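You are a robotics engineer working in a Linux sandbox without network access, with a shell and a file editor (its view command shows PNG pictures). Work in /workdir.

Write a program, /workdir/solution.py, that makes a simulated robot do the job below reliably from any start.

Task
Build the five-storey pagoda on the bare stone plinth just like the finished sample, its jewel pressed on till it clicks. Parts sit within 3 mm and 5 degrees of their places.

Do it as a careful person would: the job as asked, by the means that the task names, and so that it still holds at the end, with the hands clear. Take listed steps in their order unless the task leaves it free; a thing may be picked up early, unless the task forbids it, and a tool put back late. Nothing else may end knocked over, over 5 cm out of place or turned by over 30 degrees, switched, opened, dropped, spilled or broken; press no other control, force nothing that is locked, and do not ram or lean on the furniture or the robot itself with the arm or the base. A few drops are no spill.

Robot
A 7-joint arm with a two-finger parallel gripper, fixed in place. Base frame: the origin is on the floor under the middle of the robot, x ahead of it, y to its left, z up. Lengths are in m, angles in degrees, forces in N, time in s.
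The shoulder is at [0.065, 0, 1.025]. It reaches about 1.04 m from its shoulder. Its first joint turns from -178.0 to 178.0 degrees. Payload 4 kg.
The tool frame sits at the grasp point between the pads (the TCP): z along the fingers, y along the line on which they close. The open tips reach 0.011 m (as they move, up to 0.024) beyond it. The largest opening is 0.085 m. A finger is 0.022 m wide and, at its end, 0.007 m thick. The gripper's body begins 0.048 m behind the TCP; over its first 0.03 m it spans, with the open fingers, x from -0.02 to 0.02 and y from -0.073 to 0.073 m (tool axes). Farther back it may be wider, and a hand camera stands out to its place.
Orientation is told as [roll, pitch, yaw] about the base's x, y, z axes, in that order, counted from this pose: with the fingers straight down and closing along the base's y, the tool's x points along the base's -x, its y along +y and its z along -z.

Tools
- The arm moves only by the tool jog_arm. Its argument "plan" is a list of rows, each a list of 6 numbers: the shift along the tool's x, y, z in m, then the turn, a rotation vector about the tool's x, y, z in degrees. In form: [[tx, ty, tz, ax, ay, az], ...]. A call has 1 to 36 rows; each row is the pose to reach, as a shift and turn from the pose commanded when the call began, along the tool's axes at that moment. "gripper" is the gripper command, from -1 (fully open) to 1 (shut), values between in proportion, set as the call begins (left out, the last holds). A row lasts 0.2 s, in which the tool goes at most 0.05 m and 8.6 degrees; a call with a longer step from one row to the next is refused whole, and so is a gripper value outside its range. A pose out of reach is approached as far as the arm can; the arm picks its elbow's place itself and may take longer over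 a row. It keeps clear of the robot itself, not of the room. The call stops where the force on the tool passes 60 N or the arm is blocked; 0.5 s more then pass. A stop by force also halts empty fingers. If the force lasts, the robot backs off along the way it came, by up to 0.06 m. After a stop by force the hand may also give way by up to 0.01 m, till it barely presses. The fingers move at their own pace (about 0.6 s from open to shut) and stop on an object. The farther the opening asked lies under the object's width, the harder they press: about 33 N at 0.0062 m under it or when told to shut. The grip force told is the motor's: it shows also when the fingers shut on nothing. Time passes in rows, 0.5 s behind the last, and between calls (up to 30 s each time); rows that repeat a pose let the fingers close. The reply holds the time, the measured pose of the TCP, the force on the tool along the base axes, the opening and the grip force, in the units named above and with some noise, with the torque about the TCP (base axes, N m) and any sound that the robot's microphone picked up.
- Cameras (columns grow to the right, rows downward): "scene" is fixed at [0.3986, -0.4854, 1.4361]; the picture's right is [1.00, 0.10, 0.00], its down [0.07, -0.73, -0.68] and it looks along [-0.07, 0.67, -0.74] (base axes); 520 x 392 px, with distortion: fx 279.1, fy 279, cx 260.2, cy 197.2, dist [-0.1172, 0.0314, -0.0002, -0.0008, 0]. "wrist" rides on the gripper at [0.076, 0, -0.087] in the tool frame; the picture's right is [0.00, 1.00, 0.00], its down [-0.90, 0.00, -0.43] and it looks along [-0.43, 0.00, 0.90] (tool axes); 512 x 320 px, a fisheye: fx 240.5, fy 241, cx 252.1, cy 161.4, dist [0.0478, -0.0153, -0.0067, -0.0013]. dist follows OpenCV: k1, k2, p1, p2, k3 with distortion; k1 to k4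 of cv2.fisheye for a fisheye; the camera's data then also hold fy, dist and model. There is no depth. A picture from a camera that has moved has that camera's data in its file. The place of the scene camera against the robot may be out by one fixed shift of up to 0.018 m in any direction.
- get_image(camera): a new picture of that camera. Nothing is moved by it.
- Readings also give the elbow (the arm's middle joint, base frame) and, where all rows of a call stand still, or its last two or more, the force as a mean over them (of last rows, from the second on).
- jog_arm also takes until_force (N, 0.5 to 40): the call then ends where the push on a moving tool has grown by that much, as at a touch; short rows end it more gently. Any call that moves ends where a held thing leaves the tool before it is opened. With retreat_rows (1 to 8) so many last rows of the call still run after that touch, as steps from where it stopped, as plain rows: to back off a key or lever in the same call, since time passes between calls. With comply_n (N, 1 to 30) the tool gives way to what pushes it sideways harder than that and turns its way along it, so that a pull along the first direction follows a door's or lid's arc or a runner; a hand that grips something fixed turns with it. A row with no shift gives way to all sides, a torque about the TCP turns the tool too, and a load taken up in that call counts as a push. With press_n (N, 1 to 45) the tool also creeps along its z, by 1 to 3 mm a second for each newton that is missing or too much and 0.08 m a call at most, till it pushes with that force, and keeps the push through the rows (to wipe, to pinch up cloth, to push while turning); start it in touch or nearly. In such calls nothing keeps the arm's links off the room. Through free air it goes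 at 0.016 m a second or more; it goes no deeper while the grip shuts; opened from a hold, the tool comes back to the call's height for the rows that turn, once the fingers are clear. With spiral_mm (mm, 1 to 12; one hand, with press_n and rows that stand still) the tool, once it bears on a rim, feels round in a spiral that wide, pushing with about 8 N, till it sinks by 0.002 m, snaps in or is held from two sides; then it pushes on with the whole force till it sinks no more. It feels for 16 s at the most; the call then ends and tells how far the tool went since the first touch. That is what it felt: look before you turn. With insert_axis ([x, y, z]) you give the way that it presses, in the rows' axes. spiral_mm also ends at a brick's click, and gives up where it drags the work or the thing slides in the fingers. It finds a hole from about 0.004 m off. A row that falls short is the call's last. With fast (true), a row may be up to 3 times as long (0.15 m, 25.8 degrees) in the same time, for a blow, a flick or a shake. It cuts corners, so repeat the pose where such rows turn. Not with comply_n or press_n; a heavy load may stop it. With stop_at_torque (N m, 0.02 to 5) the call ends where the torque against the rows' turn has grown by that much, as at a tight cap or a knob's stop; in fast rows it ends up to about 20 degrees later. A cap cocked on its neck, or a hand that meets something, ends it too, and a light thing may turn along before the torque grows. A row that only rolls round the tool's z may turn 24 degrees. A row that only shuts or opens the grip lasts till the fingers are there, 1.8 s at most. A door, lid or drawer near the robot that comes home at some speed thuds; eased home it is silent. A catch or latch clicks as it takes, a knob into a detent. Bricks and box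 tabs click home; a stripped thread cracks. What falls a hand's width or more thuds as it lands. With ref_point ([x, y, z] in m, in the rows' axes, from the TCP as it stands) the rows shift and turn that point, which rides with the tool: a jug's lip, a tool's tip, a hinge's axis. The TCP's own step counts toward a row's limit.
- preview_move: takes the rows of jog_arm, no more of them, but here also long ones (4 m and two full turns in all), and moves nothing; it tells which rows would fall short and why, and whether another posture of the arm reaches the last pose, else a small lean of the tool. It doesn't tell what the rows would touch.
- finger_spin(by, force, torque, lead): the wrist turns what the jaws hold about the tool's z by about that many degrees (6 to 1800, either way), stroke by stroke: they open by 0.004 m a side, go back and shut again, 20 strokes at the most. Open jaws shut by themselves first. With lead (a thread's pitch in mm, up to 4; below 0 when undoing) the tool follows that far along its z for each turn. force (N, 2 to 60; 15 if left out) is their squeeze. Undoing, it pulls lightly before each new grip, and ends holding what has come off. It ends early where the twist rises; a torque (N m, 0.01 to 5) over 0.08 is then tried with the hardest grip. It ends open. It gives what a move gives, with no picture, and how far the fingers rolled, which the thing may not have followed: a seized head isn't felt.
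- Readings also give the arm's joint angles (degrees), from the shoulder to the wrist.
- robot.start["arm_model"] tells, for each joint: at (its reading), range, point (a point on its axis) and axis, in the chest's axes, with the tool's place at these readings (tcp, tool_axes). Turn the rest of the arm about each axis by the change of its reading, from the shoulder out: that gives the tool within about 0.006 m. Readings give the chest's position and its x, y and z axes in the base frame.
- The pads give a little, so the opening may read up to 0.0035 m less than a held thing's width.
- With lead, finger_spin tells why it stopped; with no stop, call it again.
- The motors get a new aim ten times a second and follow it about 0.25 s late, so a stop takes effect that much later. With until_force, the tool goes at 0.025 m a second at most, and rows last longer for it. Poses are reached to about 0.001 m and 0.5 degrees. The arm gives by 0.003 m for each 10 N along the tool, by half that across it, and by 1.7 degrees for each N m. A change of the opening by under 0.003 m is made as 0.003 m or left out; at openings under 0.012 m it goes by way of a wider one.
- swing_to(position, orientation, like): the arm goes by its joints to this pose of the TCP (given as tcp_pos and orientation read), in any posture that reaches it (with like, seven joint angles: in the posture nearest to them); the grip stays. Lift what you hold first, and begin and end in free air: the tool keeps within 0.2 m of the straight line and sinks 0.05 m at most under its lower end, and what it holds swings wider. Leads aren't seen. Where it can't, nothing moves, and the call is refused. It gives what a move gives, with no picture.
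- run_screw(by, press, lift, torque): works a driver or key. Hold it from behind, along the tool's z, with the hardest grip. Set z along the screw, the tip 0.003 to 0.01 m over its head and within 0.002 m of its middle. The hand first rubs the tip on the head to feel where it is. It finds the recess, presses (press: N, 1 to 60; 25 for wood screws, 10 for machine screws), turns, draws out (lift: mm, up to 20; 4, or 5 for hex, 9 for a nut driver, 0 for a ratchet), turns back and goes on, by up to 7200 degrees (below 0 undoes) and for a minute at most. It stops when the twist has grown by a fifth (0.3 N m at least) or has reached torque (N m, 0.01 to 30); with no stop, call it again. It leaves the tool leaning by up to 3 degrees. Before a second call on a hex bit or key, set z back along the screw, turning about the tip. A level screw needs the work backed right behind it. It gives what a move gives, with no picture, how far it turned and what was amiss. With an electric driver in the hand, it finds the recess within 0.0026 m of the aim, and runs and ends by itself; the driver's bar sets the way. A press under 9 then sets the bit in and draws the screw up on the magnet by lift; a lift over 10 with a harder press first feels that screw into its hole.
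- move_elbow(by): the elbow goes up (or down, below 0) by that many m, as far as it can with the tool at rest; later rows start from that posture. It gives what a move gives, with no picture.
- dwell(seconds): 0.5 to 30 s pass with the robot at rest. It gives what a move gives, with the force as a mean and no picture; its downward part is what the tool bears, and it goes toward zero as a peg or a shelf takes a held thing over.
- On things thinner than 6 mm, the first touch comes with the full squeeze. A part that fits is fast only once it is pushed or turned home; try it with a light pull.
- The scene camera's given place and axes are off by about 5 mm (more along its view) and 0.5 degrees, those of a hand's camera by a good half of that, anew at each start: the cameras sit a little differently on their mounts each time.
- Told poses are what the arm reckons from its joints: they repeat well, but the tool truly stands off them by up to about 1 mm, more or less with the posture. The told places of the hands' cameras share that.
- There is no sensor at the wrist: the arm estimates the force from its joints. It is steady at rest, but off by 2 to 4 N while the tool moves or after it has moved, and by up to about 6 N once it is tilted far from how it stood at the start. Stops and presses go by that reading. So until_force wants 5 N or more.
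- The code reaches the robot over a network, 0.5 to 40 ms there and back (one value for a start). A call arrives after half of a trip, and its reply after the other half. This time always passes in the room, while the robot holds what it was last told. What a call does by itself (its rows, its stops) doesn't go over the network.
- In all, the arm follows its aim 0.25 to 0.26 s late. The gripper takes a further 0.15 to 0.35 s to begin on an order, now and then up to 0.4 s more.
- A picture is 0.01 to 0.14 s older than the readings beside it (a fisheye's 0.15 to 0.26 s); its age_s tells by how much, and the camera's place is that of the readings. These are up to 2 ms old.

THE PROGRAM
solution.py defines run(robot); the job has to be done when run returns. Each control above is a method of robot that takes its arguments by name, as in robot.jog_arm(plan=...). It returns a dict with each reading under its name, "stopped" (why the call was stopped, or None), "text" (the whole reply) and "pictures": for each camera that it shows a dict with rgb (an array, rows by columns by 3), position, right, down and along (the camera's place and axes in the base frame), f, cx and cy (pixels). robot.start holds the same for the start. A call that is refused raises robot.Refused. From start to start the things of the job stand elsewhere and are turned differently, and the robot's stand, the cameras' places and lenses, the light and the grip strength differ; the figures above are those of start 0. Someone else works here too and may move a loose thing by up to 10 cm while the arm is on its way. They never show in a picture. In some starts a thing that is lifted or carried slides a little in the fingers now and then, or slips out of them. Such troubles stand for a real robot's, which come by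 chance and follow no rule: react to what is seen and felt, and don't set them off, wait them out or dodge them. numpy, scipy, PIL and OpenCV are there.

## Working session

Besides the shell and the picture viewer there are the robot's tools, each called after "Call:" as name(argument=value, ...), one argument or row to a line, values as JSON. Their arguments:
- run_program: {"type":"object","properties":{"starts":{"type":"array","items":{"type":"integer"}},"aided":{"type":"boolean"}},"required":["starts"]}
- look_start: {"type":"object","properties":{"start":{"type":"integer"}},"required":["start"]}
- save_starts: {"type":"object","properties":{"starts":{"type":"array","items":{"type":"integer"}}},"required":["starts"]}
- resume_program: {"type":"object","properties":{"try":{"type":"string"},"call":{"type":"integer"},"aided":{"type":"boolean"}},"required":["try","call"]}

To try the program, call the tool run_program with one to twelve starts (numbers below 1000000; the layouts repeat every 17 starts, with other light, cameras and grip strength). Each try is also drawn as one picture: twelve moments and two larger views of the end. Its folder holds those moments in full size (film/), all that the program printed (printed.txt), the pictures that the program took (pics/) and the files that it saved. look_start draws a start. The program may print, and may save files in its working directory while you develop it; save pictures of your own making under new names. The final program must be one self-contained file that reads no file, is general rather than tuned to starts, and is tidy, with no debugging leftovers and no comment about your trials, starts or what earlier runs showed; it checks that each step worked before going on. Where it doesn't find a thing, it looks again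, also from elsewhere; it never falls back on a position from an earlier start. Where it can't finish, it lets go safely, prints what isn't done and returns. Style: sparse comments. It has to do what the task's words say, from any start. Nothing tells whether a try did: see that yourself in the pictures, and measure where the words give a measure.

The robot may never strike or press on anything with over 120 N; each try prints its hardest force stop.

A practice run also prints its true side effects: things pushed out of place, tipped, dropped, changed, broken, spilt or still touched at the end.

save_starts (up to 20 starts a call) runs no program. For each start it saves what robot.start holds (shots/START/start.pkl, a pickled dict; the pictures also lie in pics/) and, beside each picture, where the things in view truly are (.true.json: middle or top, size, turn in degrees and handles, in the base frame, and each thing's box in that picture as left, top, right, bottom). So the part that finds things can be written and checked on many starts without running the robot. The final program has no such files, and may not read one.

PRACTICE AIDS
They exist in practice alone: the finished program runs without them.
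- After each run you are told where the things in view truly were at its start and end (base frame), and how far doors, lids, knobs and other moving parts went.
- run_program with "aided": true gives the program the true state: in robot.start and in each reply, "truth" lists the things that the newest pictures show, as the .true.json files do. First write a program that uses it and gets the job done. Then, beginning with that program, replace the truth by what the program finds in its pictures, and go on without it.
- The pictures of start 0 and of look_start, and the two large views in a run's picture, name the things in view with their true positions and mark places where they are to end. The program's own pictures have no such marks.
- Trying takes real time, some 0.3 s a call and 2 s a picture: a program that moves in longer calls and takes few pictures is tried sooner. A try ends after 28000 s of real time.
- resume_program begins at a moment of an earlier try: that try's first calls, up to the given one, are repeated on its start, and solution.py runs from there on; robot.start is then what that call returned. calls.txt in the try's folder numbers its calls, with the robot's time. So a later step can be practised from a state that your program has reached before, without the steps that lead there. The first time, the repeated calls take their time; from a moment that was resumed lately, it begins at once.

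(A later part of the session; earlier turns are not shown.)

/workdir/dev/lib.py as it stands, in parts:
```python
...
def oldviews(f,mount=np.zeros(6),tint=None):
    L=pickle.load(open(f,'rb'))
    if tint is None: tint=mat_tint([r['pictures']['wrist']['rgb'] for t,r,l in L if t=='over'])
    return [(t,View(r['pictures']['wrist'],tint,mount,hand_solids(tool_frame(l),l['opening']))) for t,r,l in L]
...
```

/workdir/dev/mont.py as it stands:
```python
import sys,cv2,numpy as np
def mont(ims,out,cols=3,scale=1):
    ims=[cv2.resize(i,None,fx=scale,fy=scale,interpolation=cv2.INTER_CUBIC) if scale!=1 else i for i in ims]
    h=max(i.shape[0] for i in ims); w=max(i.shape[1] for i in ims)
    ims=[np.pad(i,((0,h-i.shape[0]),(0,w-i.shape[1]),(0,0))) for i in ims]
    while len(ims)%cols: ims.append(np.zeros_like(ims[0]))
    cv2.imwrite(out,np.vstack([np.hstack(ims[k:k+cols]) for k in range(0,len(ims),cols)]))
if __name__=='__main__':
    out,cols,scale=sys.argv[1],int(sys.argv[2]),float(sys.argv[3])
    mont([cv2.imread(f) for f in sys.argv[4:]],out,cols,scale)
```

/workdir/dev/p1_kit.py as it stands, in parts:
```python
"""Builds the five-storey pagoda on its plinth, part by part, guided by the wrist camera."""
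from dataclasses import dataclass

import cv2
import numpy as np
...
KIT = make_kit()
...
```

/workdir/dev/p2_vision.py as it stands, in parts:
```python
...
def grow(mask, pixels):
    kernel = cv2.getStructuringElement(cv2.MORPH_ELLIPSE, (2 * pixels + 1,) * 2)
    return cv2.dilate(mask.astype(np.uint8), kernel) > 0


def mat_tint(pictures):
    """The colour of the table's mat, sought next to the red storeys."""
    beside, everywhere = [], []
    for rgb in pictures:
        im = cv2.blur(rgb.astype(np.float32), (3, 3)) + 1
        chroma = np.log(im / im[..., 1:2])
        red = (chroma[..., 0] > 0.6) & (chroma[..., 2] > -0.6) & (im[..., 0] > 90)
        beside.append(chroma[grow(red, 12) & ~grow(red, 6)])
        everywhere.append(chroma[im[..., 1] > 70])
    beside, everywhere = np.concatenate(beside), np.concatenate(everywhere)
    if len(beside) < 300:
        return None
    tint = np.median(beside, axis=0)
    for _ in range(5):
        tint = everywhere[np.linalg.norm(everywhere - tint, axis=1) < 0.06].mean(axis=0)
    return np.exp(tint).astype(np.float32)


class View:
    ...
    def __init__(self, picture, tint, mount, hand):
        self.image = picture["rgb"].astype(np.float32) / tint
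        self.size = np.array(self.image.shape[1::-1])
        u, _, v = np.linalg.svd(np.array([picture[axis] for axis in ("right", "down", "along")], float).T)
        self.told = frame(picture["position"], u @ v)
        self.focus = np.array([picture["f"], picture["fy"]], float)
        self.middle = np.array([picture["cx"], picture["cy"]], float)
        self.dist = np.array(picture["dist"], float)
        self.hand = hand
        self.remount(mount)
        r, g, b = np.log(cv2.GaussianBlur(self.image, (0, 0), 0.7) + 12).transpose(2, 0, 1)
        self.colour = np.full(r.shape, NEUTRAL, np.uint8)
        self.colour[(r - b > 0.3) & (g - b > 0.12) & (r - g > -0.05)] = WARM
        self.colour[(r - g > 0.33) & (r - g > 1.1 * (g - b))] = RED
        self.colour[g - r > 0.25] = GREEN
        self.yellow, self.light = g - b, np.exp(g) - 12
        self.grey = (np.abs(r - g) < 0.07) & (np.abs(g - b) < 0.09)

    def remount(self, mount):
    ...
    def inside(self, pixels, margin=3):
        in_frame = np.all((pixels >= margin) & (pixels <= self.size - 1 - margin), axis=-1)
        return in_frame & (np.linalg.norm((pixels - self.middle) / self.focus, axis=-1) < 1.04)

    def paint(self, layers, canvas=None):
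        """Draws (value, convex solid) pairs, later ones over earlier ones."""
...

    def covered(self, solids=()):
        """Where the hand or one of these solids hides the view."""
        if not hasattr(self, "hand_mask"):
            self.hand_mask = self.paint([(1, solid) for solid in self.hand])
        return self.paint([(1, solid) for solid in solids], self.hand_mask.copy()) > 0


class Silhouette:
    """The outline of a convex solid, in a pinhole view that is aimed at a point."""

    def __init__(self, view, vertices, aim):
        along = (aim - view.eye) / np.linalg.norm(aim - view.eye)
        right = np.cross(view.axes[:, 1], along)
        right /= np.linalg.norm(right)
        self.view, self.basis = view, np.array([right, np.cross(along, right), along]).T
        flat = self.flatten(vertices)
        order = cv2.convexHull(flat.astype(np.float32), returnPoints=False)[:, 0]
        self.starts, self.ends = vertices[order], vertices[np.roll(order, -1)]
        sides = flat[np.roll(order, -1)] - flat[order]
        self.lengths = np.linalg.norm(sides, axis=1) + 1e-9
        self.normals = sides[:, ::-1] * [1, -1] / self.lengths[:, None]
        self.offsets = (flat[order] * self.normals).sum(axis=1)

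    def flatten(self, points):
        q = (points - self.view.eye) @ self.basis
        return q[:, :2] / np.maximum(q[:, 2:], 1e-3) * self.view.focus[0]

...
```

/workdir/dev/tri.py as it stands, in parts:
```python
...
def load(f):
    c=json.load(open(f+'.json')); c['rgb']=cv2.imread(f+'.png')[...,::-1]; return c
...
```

View /workdir/runs/009_start0/film.png

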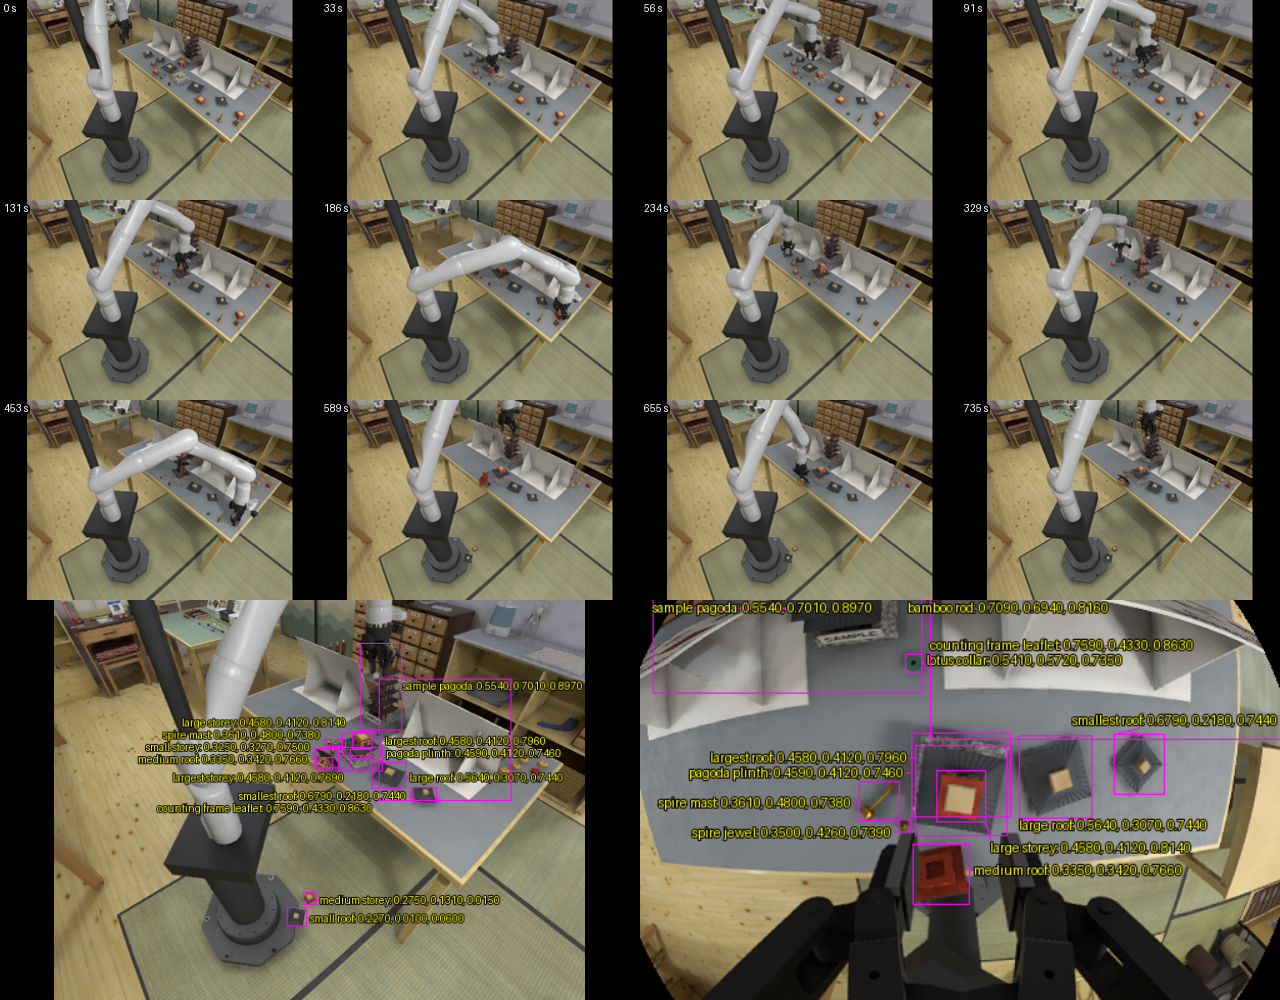

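```bash
cd /workdir && tail -n +130 runs/009_start0/printed.txt | grep -E "==|plan|STOP|fit|shut|lifted|hold| in " | cut -c1-200 | head -100; cat > /tmp/a.py <<'E'
import sys; sys.path.insert(0,'dev')
from lib import *
L=pickle.load(open('runs/009_start0/log.pkl','rb'))
sel=[(t,r) for t,r,l in L if t.split(':')[0] in('largest storey','largest roof') and t.split(':')[1] in('hover','around','lifted','top','entry')]
print([t for t,r in sel])
mont([r['pictures']['wrist']['rgb'][...,::-1] for t,r in sel],'/tmp/m.png',3,1.0)
E
python /tmp/a.py; sed -n 95,135p runs/009_start0/calls.txt | cut -c1-200
```

```text
   in [456.2 412.2 863.4] [-0.2, 16.0, -147.6] F [0.2, 0.1, 1.0] None open 0.0452 32.7 None []
== medium roof
  plan [  0.94  16.   110.    32.39]
  fit [152.43 739.96 729.5 ] rpy [ -0.     0.   -70.17] 0.715624033391263 77
  fit [152.45 740.29 729.5 ] rpy [ -0.     0.   -69.85] 0.7611550217490373 121
   shut [153.6 737.1 773.6] [-0.1, 15.7, -70.5] F [-0.8, -1.9, -0.6] [-1.07, -1.87, -0.6] open 0.026 32.6 None []
  fit [152.32 740.26 729.5 ] rpy [ -0.     0.   -70.16] 0.7156500691153564 58
  hold [-8.69  0.02 43.37] rpy [-179.99   15.7   179.68]
   lifted [153.5 736.8 814.1] [-0.1, 15.7, -70.5] F [-1.0, -0.3, -2.3] None open 0.026 32.8 None []
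   in [457.  416.6 904.3] [-0.2, 16.2, -147.6] F [-2.1, -0.6, 3.5] None open 0.026 33.1 None []
== small storey
  plan [  0.14   0.   116.    32.39]
  fit [263.78 457.75 729.5 ] rpy [ -0.    -0.   115.52] 0.8121235838395938 216
  fit [263.69 457.93 729.5 ] rpy [  0.    -0.   115.53] 0.8405990762055577 325
   shut [263.5 457.8 756.8] [0.1, -0.4, -64.6] F [-2.5, -1.1, -1.0] [-1.82, -0.65, -1.34] open 0.0399 32.1 None []
  fit [263.59 457.82 729.5 ] rpy [  0.    -0.   115.48] 0.6860415806801254 242
  hold [ 0.21 -0.05 27.3 ] rpy [-179.9     0.4    -0.08]
   lifted [263.6 458.4 797.1] [0.1, -0.4, -64.6] F [-1.8, -0.5, -4.2] None open 0.0399 32.5 None []
   in [458.7 422.5 897.4] [0.2, -0.4, -147.6] F [-0.5, 0.1, -1.4] None open 0.0399 32.0 None []
== small roof
  plan [ 0.34  0.    4.   32.39]
  fit [279.99 649.9  729.5 ] rpy [  -0.     0.  -175.4] 0.653750864499074 69
  fit [281.36 649.27 729.5 ] rpy [  -0.     -0.   -176.15] 0.7183042281445859 101
   shut [279.8 650.  772.7] [0.0, -0.2, -175.3] F [0.1, -0.2, -1.6] [0.02, 0.06, -1.6] open 0.0219 33.2 None []
  fit [281.   649.98 729.5 ] rpy [   0.    -0.  -175.4] 0.8230884696645375 50
  hold [ 1.35  0.02 43.2 ] rpy [ 180.    -0.2 -179.9]
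   lifted [279.8 649.8 813.3] [0.0, -0.2, -175.3] F [-0.1, -1.3, -3.9] None open 0.0219 33.2 None []
   in [460.  433.  939.4] [0.1, -0.3, -147.5] F [-0.3, 1.1, 0.1] None open 0.0219 32.4 stopped in row 7: the force on the tool changed by as much as was asked; the commanded pose now lies on the row's
== smallest storey
  plan [ 0.15  0.   25.   32.39]
  fit [229.05 571.3  729.5 ] rpy [  -0.      0.   -155.16] 0.7810569840985737 184
  fit [228.54 570.7  729.5 ] rpy [  -0.      0.   -155.01] 0.7486465244056326 279
   shut [229.8 570.5 757.9] [-0.3, -0.4, -155.5] F [-0.7, -0.4, 0.6] [-0.75, -0.42, 0.55] open 0.0352 32.8 None []
  fit [228.53 570.71 729.5 ] rpy [  -0.      0.   -155.71] 0.6808577818931459 197
  hold [-0.87 -0.57 28.41] rpy [-179.7    -0.4  -179.79]
   lifted [229.2 571.  797.7] [-0.3, -0.4, -155.5] F [-0.1, 0.4, -4.1] None open 0.0352 32.9 None []
   in [463.8 439.2 949.3] [-0.4, -0.2, -147.4] F [-0.8, -0.6, 0.5] None open 0.0352 32.5 stopped in row 6: the force on the tool changed by as much as was asked; the commanded pose now lies on the row
== smallest roof
  plan [ 0.55  8.    3.   32.39]
  fit [738.72 192.74 729.5 ] rpy [  0.     0.   -86.39] 0.906240676650741 55
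  fit [738.74 192.87 729.5 ] rpy [  0.     0.   -86.51] 0.7412922597691939 86
   shut [737.1 192.9 773.6] [0.1, 8.0, -176.6] F [-1.0, -0.1, -1.4] [-1.0, -0.17, -1.65] open 0.018 32.6 None []
  fit [738.49 192.72 729.5 ] rpy [  0.     0.   -86.15] 0.7512224191259603 38
  hold [-4.67  0.09 43.88] rpy [172.    -0.16  89.55]
   lifted [736.8 193.1 813.1] [0.2, 8.0, -176.6] F [-0.9, -0.2, -4.1] None open 0.018 32.7 None []
STOP stopped in row 5: the held thing left the tool; the commanded pose is now the measured one
   in [465.9 440.2 976.1] [0.4, 7.8, -148.3] F [-0.3, 0.6, -0.1] None open 0.0 26.0 None []
== spire foot
  plan [  0.95  16.   315.    32.39]
  fit [795.31  17.65 729.5 ] rpy [ -0.   -0.  135.2] 0.7038724909603656 81
  fit [794.71  17.21 729.5 ] rpy [ -0.   -0.  135.1] 0.8087885412518315 126
   shut [792.5  20.2 757.9] [0.0, 16.2, 135.1] F [-1.6, -0.4, -0.4] [-1.41, -0.26, -0.43] open 0.026 32.7 None []
  fit [795.29  17.67 729.5 ] rpy [  0.    -0.   135.15] 0.8651638379049202 58
  hold [-4.25 -0.1  28.34] rpy [179.99  16.2  179.95]
   lifted [792.8  20.3 798.2] [0.0, 16.2, 135.1] F [-0.7, 0.2, -3.7] None open 0.026 33.4 None []
   in [461.5 436.5 977.5] [0.0, 16.0, -148.0] F [0.7, -1.1, -1.3] None open 0.026 32.6 None []
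== mast
  plan [  0.05   0.   282.    42.39]
  fit [695.41  34.11 729.5 ] rpy [ -0.  -0. 162.] 0.7133900970120363 89
  fit [695.21  34.06 729.5 ] rpy [ -0.  -0. 162.] 0.5915777098231653 178
   shut [694.7  34.  772.4] [-0.4, 0.0, 102.1] F [-0.4, -0.1, -1.6] [-0.43, -0.01, -1.63] open 0.006 31.1 None []
  fit [694.73  34.1  729.5 ] rpy [ -0.  -0. 162.] 0.9414584408826884 36
  hold [-0.09  0.25 42.9 ] rpy [-179.8     0.35  120.1 ]
   lifted [695.   33.7 811.8] [-0.4, 0.0, 102.1] F [0.1, -1.3, -5.3] None open 0.006 30.9 None []
   in [ 470.7  439.4 1007.5] [-0.4, 0.0, -137.2] F [-0.8, 0.1, -1.5] None open 0.0056 31.4 None []
== lotus collar
  plan [  0.45   8.   275.    42.39]
  fit [634.65  77.37 729.5 ] rpy [ -0.  -0. 115.] 0.9587519415932088 59
  fit [634.43  77.17 729.5 ] rpy [ -0.  -0. 115.] 0.8448152516834478 88
   shut [634.7  79.5 756.3] [-0.1, 8.0, 94.9] F [-1.4, 0.1, -2.0] [-1.38, 0.24, -1.58] open 0.0219 33.1 None []
  fit [635.05  77.14 729.5 ] rpy [ -0.  -0. 115.] 0.837308581021268 55
  hold [-1.37 -0.1  26.87] rpy [177.33   7.54 159.73]
   lifted [634.6  79.2 796.4] [-0.1, 8.0, 94.9] F [-1.5, -1.0, -4.3] None open 0.0219 33.2 None []
   in [ 471.2  442.5 1005.8] [-0.1, 8.0, -137.7] F [0.0, 0.7, 0.1] None open 0.0219 32.7 None []
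== nine-ring sleeve
  plan [  0.45   8.   -24.    42.39]
  fit [378.92 324.74 729.5 ] rpy [  0.   0. -24.] 0.7380284600464557 56
  fit [378.77 324.01 729.5 ] rpy [ -0.   0. -24.] 0.6921691522391619 94
   shut [377.5 325.8 756.3] [0.1, 8.2, 156.2] F [1.1, 0.6, -0.8] [1.06, 0.51, -0.95] open 0.0189 33.0 None []
  fit [379.16 325.19 729.5 ] rpy [ -0.   0. -24.] 0.8305335598494341 50
  hold [-2.05 -0.07 26.88] rpy [-179.93   -8.2     0.19]
   lifted [377.  325.4 796.5] [0.1, 8.2, 156.2] F [-0.1, 0.5, -2.9] None open 0.0189 32.9 None []
   in [ 475.5  446.3 1015.8] [0.2, 8.1, -137.3] F [1.2, 1.4, 0.2] None open 0.0189 32.9 None []
== flame ornament
  plan [ 0.7   8.   88.   77.39]
  fit [313.4  398.14 729.5 ] rpy [-0.    0.   41.74] 0.7204366791600338 37
  fit [315.43 396.92 729.5 ] rpy [-0.    0.   41.86] 0.16276902835241258 54
   shut [313.4 396.2 756.5] [0.0, 7.8, -93.2] F [-0.8, -0.6, -2.2] [-0.94, -0.37, -2.31] open 0.0 26.7 None []
  fit [313.4  398.14 729.5 ] rpy [-0.    0.   41.74] 0.0 0
  hold [-1.76 -0.11 27.11] rpy [174.46  -5.5   45.33]
   lifted [313.4 396.7 796.6] [0.0, 7.8, -93.2] F [-0.2, 0.6, -3.0] None open 0.0 26.2 None []
   in [ 484.4  444.6 1040.4] [-0.1, 7.9, -102.5] F [-1.6, 0.5, 1.1] None open 0.0 27.4 None []
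== jewel
  plan [  1.31   8.   300.    42.39]
  fit [333.44 442.07 729.5 ] rpy [-0. -0. -0.] 0.4276503469591806 42
   down [333.1 444.  765.3] [-0.3, 7.7, 119.9] F [-0.8, 1.7, -0.5] None open 0.0364 0.2 stopped in row 10: the force on the tool changed by as much as was asked; the commanded pose now lies on the row
  fit [332.27 444.2  729.5 ] rpy [-0. -0. -0.] 0.09762603410628422 64
   shut [328.2 444.5 759.5] [0.7, 8.0, 120.3] F [-4.7, -0.6, 31.3] [-4.68, -0.63, 31.35] open 0.0428 24.6 None []
  fit [331.95 444.3  729.5 ] rpy [-0. -0.  0.] 0.1159136116412644 64
  hold [-2.13 -3.51 29.95] rpy [-172.73   -3.42  -59.97]
['largest storey:hover', 'largest storey:around', 'largest storey:lifted', 'largest storey:top', 'largest storey:top', 'largest storey:entry', 'largest roof:hover', 'largest roof:around', 'largest roof:lifted', 'largest roof:top', 'largest roof:top', 'largest roof:entry']
95 121.2 s jog_arm
96 122.5 s jog_arm
97 123.8 s jog_arm
98 125.2 s jog_arm
99 125.2 s get_image
100 128.2 s jog_arm
101 129.3 s jog_arm
102 129.3 s get_image
103 131.1 s jog_arm
104 133.0 s jog_arm
105 133.0 s get_image
106 134.6 s jog_arm
107 137.7 s jog_arm
108 137.8 s get_image
109 139.5 s jog_arm
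110 140.8 s jog_arm
111 142.1 s jog_arm
112 143.5 s jog_arm
113 146.0 s jog_arm
114 147.3 s jog_arm
115 148.6 s jog_arm
116 149.9 s jog_arm
117 150.0 s get_image
118 151.9 s jog_arm
119 152.8 s jog_arm
120 152.9 s get_image
121 154.6 s jog_arm
122 154.6 s get_image
123 155.8 s jog_arm
124 155.8 s get_image
125 159.4 s jog_arm
126 159.4 s get_image
127 161.2 s jog_arm
128 162.5 s jog_arm
129 162.5 s get_image
130 164.6 s jog_arm
131 165.8 s jog_arm
132 165.8 s get_image
133 167.9 s jog_arm
134 169.8 s jog_arm
135 169.9 s get_image
```

View /tmp/m.png

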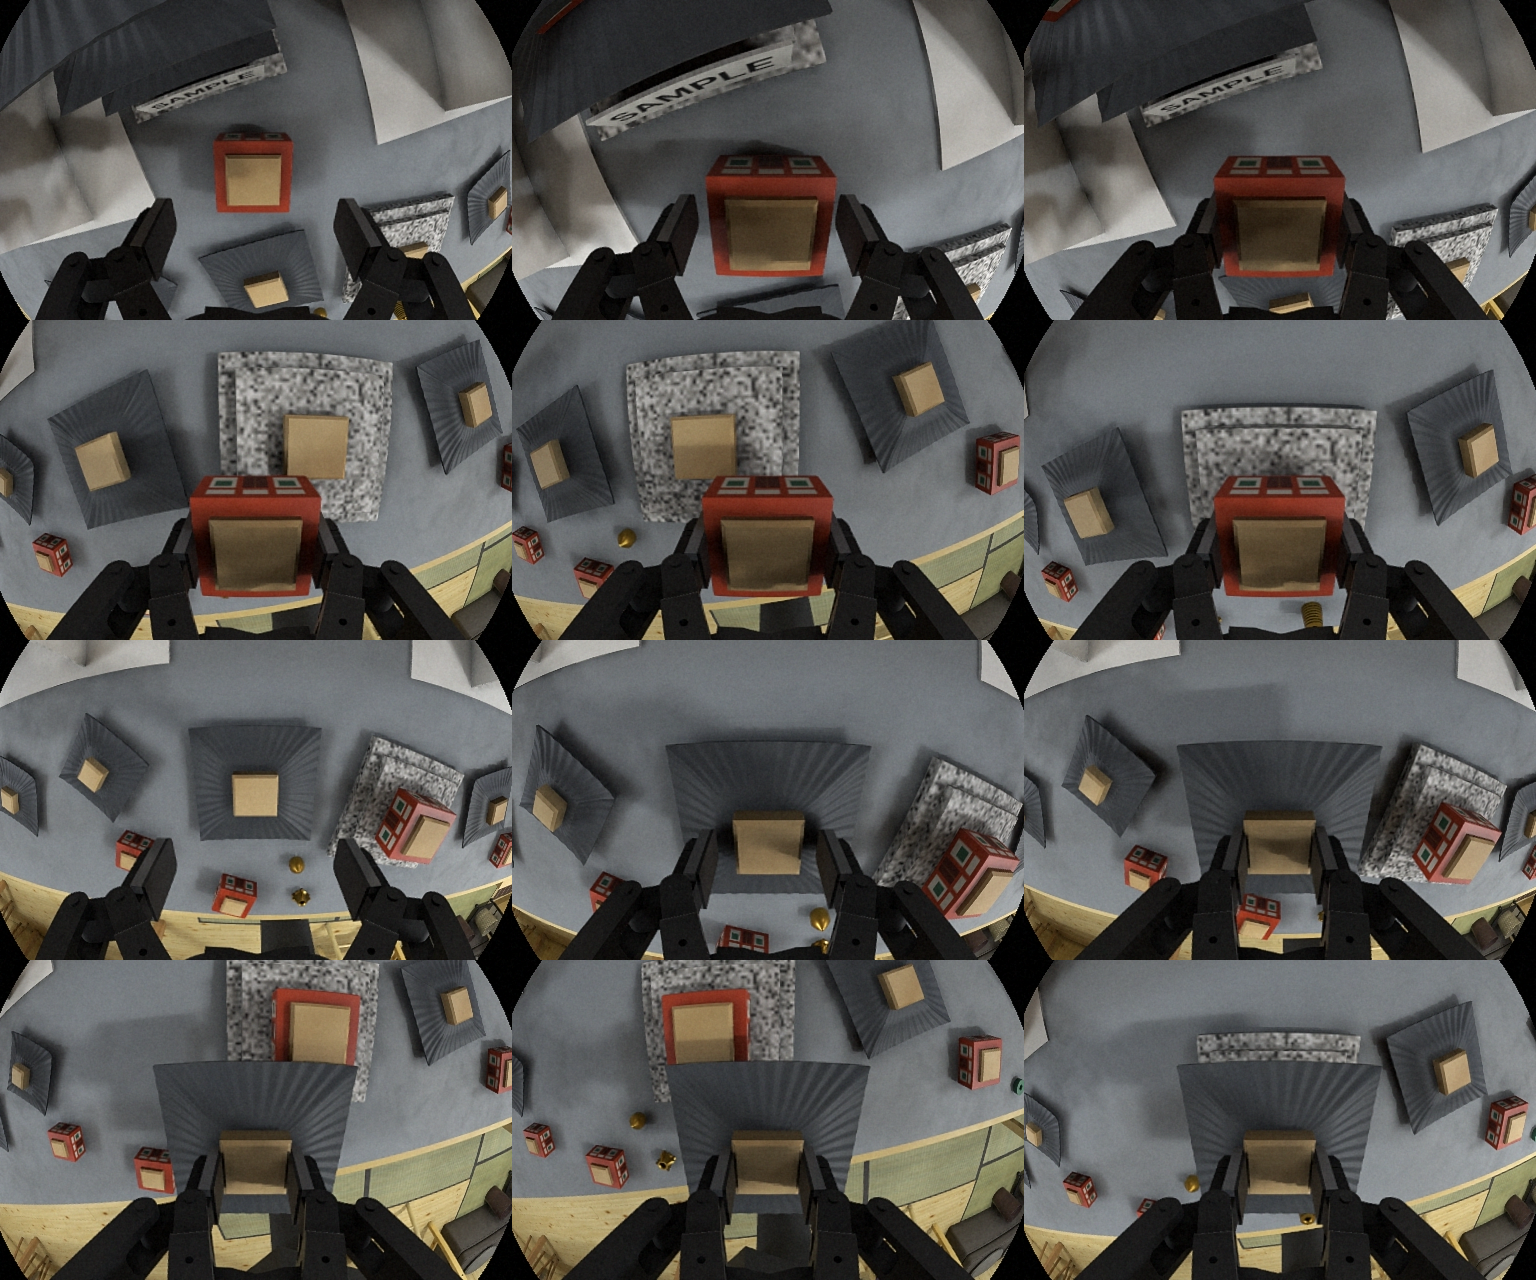

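```bash
cd /workdir && cat > /tmp/a.py <<'E'
import sys; sys.path.insert(0,'dev')
from lib import *
L=pickle.load(open('runs/009_start0/log.pkl','rb'))
D={t:r['pictures']['wrist']['rgb'][...,::-1] for t,r,l in L}
ims=[]
for names in ([p.name for p in KIT[1:9]],[p.name for p in KIT[9:]]):
  for ph in ('shut','lifted','entry'):
    for n in names: ims.append(D[n+':'+ph][150:310,172:332])
mont(ims,'/tmp/m.png',8,1.25)
E
python /tmp/a.py
```

```text
(no output)
```

View /tmp/m.png

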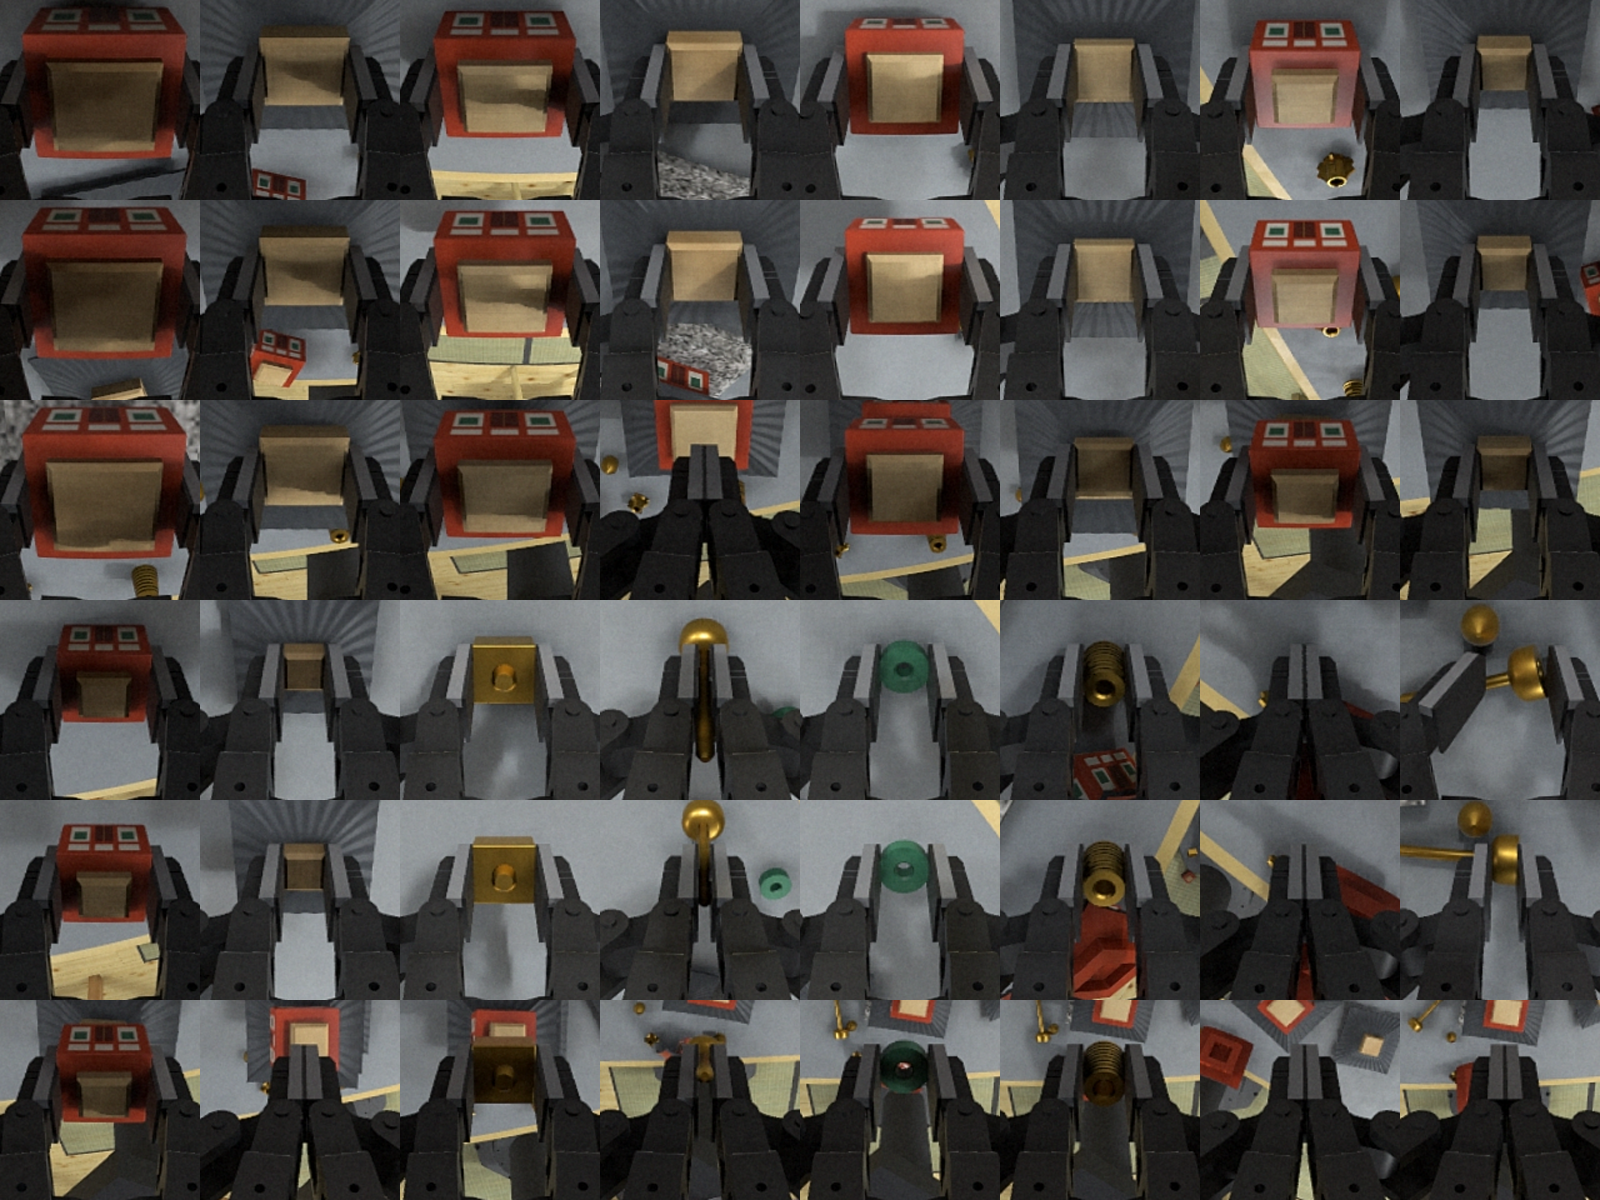

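```bash
cd /workdir && cat > /tmp/a.py <<'E'
import sys; sys.path.insert(0,'dev')
from lib import *
def logof(s):
    for d in ('007','008','006'):
        f=f'runs/{d}_start{s}/log.pkl'
        if os.path.exists(f): return f
ims=[]
for s in (0,1,3,4,5,8,9,10,13):
    V=oldviews(logof(s))
    t,v=V[1]
    lvl=np.median(v.light[v.grey&(v.light>45)&~v.covered()])
    m=v.grey&(v.light>0.62*lvl)&(v.light<1.5*lvl)&~v.covered()
    m=cv2.medianBlur(m.astype(np.uint8),5)>0
    im=np.clip(v.image[...,::-1],0,255).astype(np.uint8).copy()
    im[m]=im[m]*0.5+np.array([120,60,0])
    ims.append(im); print(s,lvl)
mont(ims,'/tmp/m.png',3,1.0)
E
python /tmp/a.py
```

```text
0 136.76735
1 137.81389
3 139.43578
4 133.6279
5 138.9403
8 132.98312
9 129.434
10 137.11096
13 119.80183
```

View /tmp/m.png

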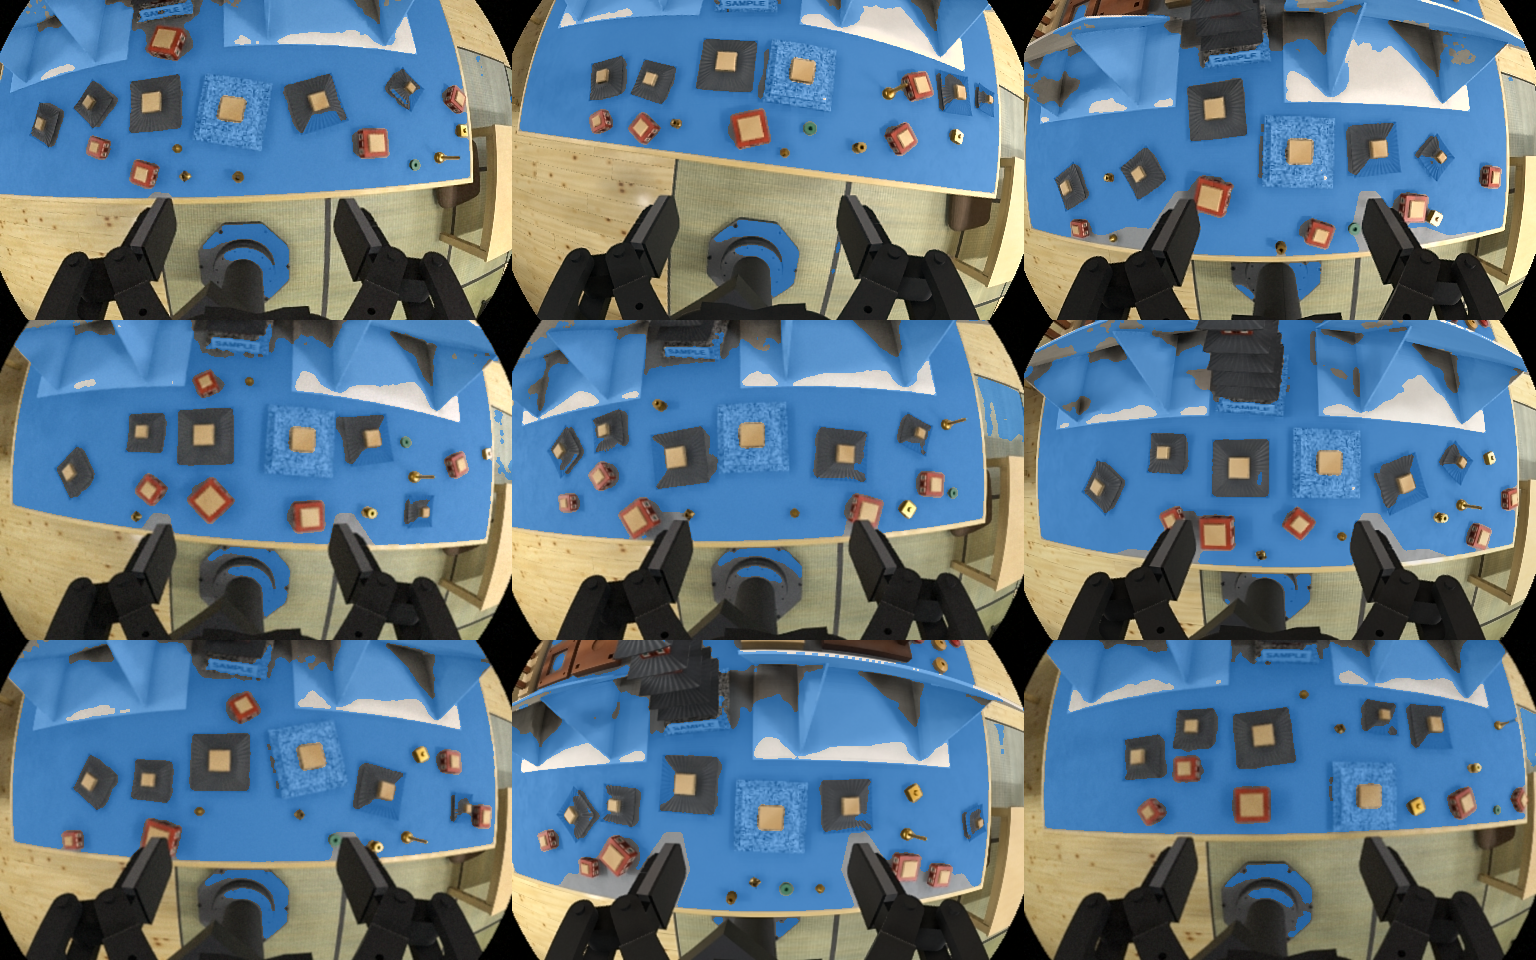

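```bash
cd /workdir && cat >> dev/lib.py <<'E'
def logof(s):
    for d in ('007','008','006'):
        f=f'{H}/../runs/{d}_start{s}/log.pkl'
        if os.path.exists(f): return f
np.set_printoptions(precision=2,suppress=True,linewidth=170)
E
cat > /tmp/a.py <<'E'
import sys; sys.path.insert(0,'dev')
from lib import *
ims=[]
for s in (0,1,3,4,5,8,9,10,13):
    V=oldviews(logof(s))
    t,v=V[1]
    r,g,b=np.log(cv2.GaussianBlur(v.image,(0,0),1.5)+1).transpose(2,0,1)
    ims.append(cv2.applyColorMap(np.clip((r-b+0.1)/0.3*255,0,255).astype(np.uint8),cv2.COLORMAP_JET))
mont(ims,'/tmp/m.png',3,1.0)
E
python /tmp/a.py
```

```text
(no output)
```

View /tmp/m.png

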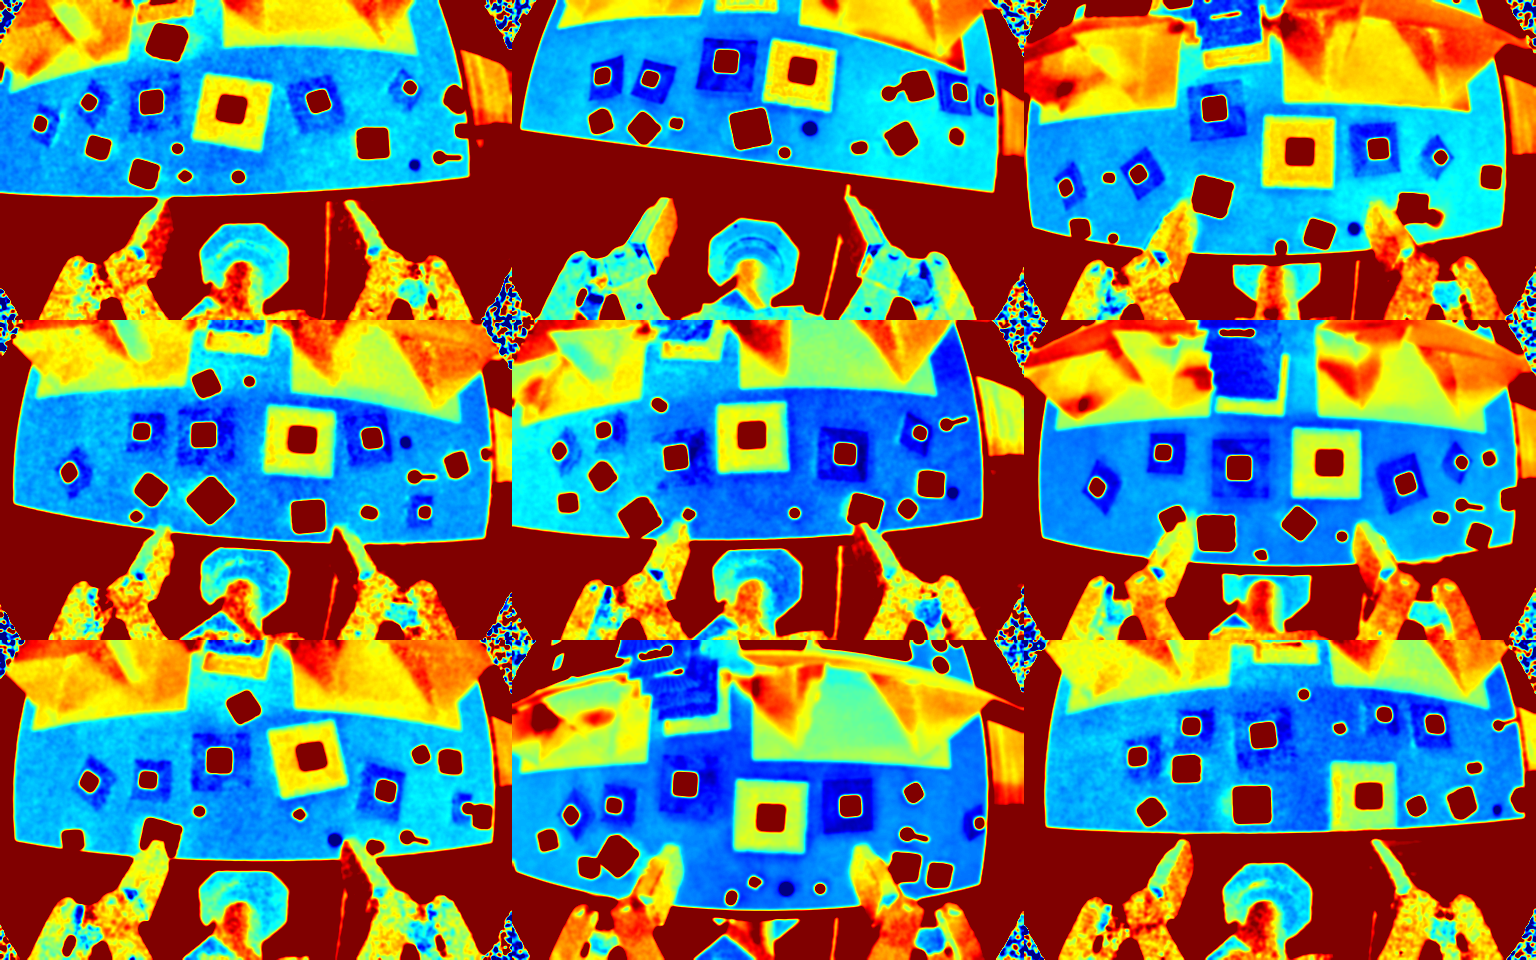

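```bash
cd /workdir && python - <<'E'
s=open('dev/p2_vision.py').read()
s=s.replace("axis=1) < 0.06].mean(axis=0)","axis=1) < 0.04].mean(axis=0)")
s=s.replace("""        self.yellow, self.light = g - b, np.exp(g) - 12
        self.grey = (np.abs(r - g) < 0.07) & (np.abs(g - b) < 0.09)
""","""        self.yellow = g - b
""")
s=s.replace("""    def covered(self, solids=()):
        \"\"\"Where the hand or one of these solids hides the view.\"\"\"
        if not hasattr(self, "hand_mask"):
            self.hand_mask = self.paint([(1, solid) for solid in self.hand])
        return self.paint([(1, solid) for solid in solids], self.hand_mask.copy()) > 0
""","""    def covered(self, solids=()):
        \"\"\"Where the hand or one of these solids hides the view.\"\"\"
        return self.paint([(1, solid) for solid in solids], self.blind.copy()) > 0

    @cached_property
    def pixels(self):
        return np.stack(np.meshgrid(*map(np.arange, self.size)), axis=-1)

    @cached_property
    def blind(self):
        return self.paint([(1, solid) for solid in self.hand], (~self.inside(self.pixels, 1)).astype(np.uint8))

    @cached_property
    def mat(self):
        \"\"\"Where the bare mat shows: wide, even patches of its own grey.\"\"\"
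        soft = np.log(cv2.GaussianBlur(self.image, (0, 0), 1.5) + 8)
        r, g, b = soft.transpose(2, 0, 1)
        even = (np.hypot(*np.gradient(g)) < 0.022) & (np.abs(r - b) < 0.06) & (np.abs(r + b - 2 * g) < 0.07)
        even = ~grow(~even | (g < np.log(50)) | self.covered(), 1)
        count, labels, stats, _ = cv2.connectedComponentsWithStats(even.astype(np.uint8), connectivity=4)
        areas = stats[:, cv2.CC_STAT_AREA]
        warmth, light = (np.bincount(labels.ravel(), x.ravel(), count) / np.maximum(areas, 1) for x in (r - b, g))
        good = (np.abs(warmth) < 0.038) & (areas > 400) & (np.arange(count) > 0)
        main = np.argmax(areas * good)
        return grow((good & (np.abs(light - light[main]) < 0.3) & (areas > areas[main] / 12))[labels], 3)
""")
open('dev/p2_vision.py','w').write(s)
s=open('dev/p1_kit.py').read()
s=s.replace("from dataclasses import dataclass\n","from dataclasses import dataclass\nfrom functools import cached_property\n")
open('dev/p1_kit.py','w').write(s)
E
cat > /tmp/a.py <<'E'
import sys; sys.path.insert(0,'dev')
from lib import *
ims=[]
for s in range(17):
    V=oldviews(logof(s))
    for t,v in V[1:2]+V[2+s%5:3+s%5]:
        m=v.mat
        im=np.clip(v.image[...,::-1],0,255).astype(np.uint8).copy()
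        im[m]=im[m]*0.5+np.array([120,60,0])
        ims.append(im)
mont(ims,'/tmp/m.png',6,0.6)
E
python /tmp/a.py
```

```text
(no output)
```

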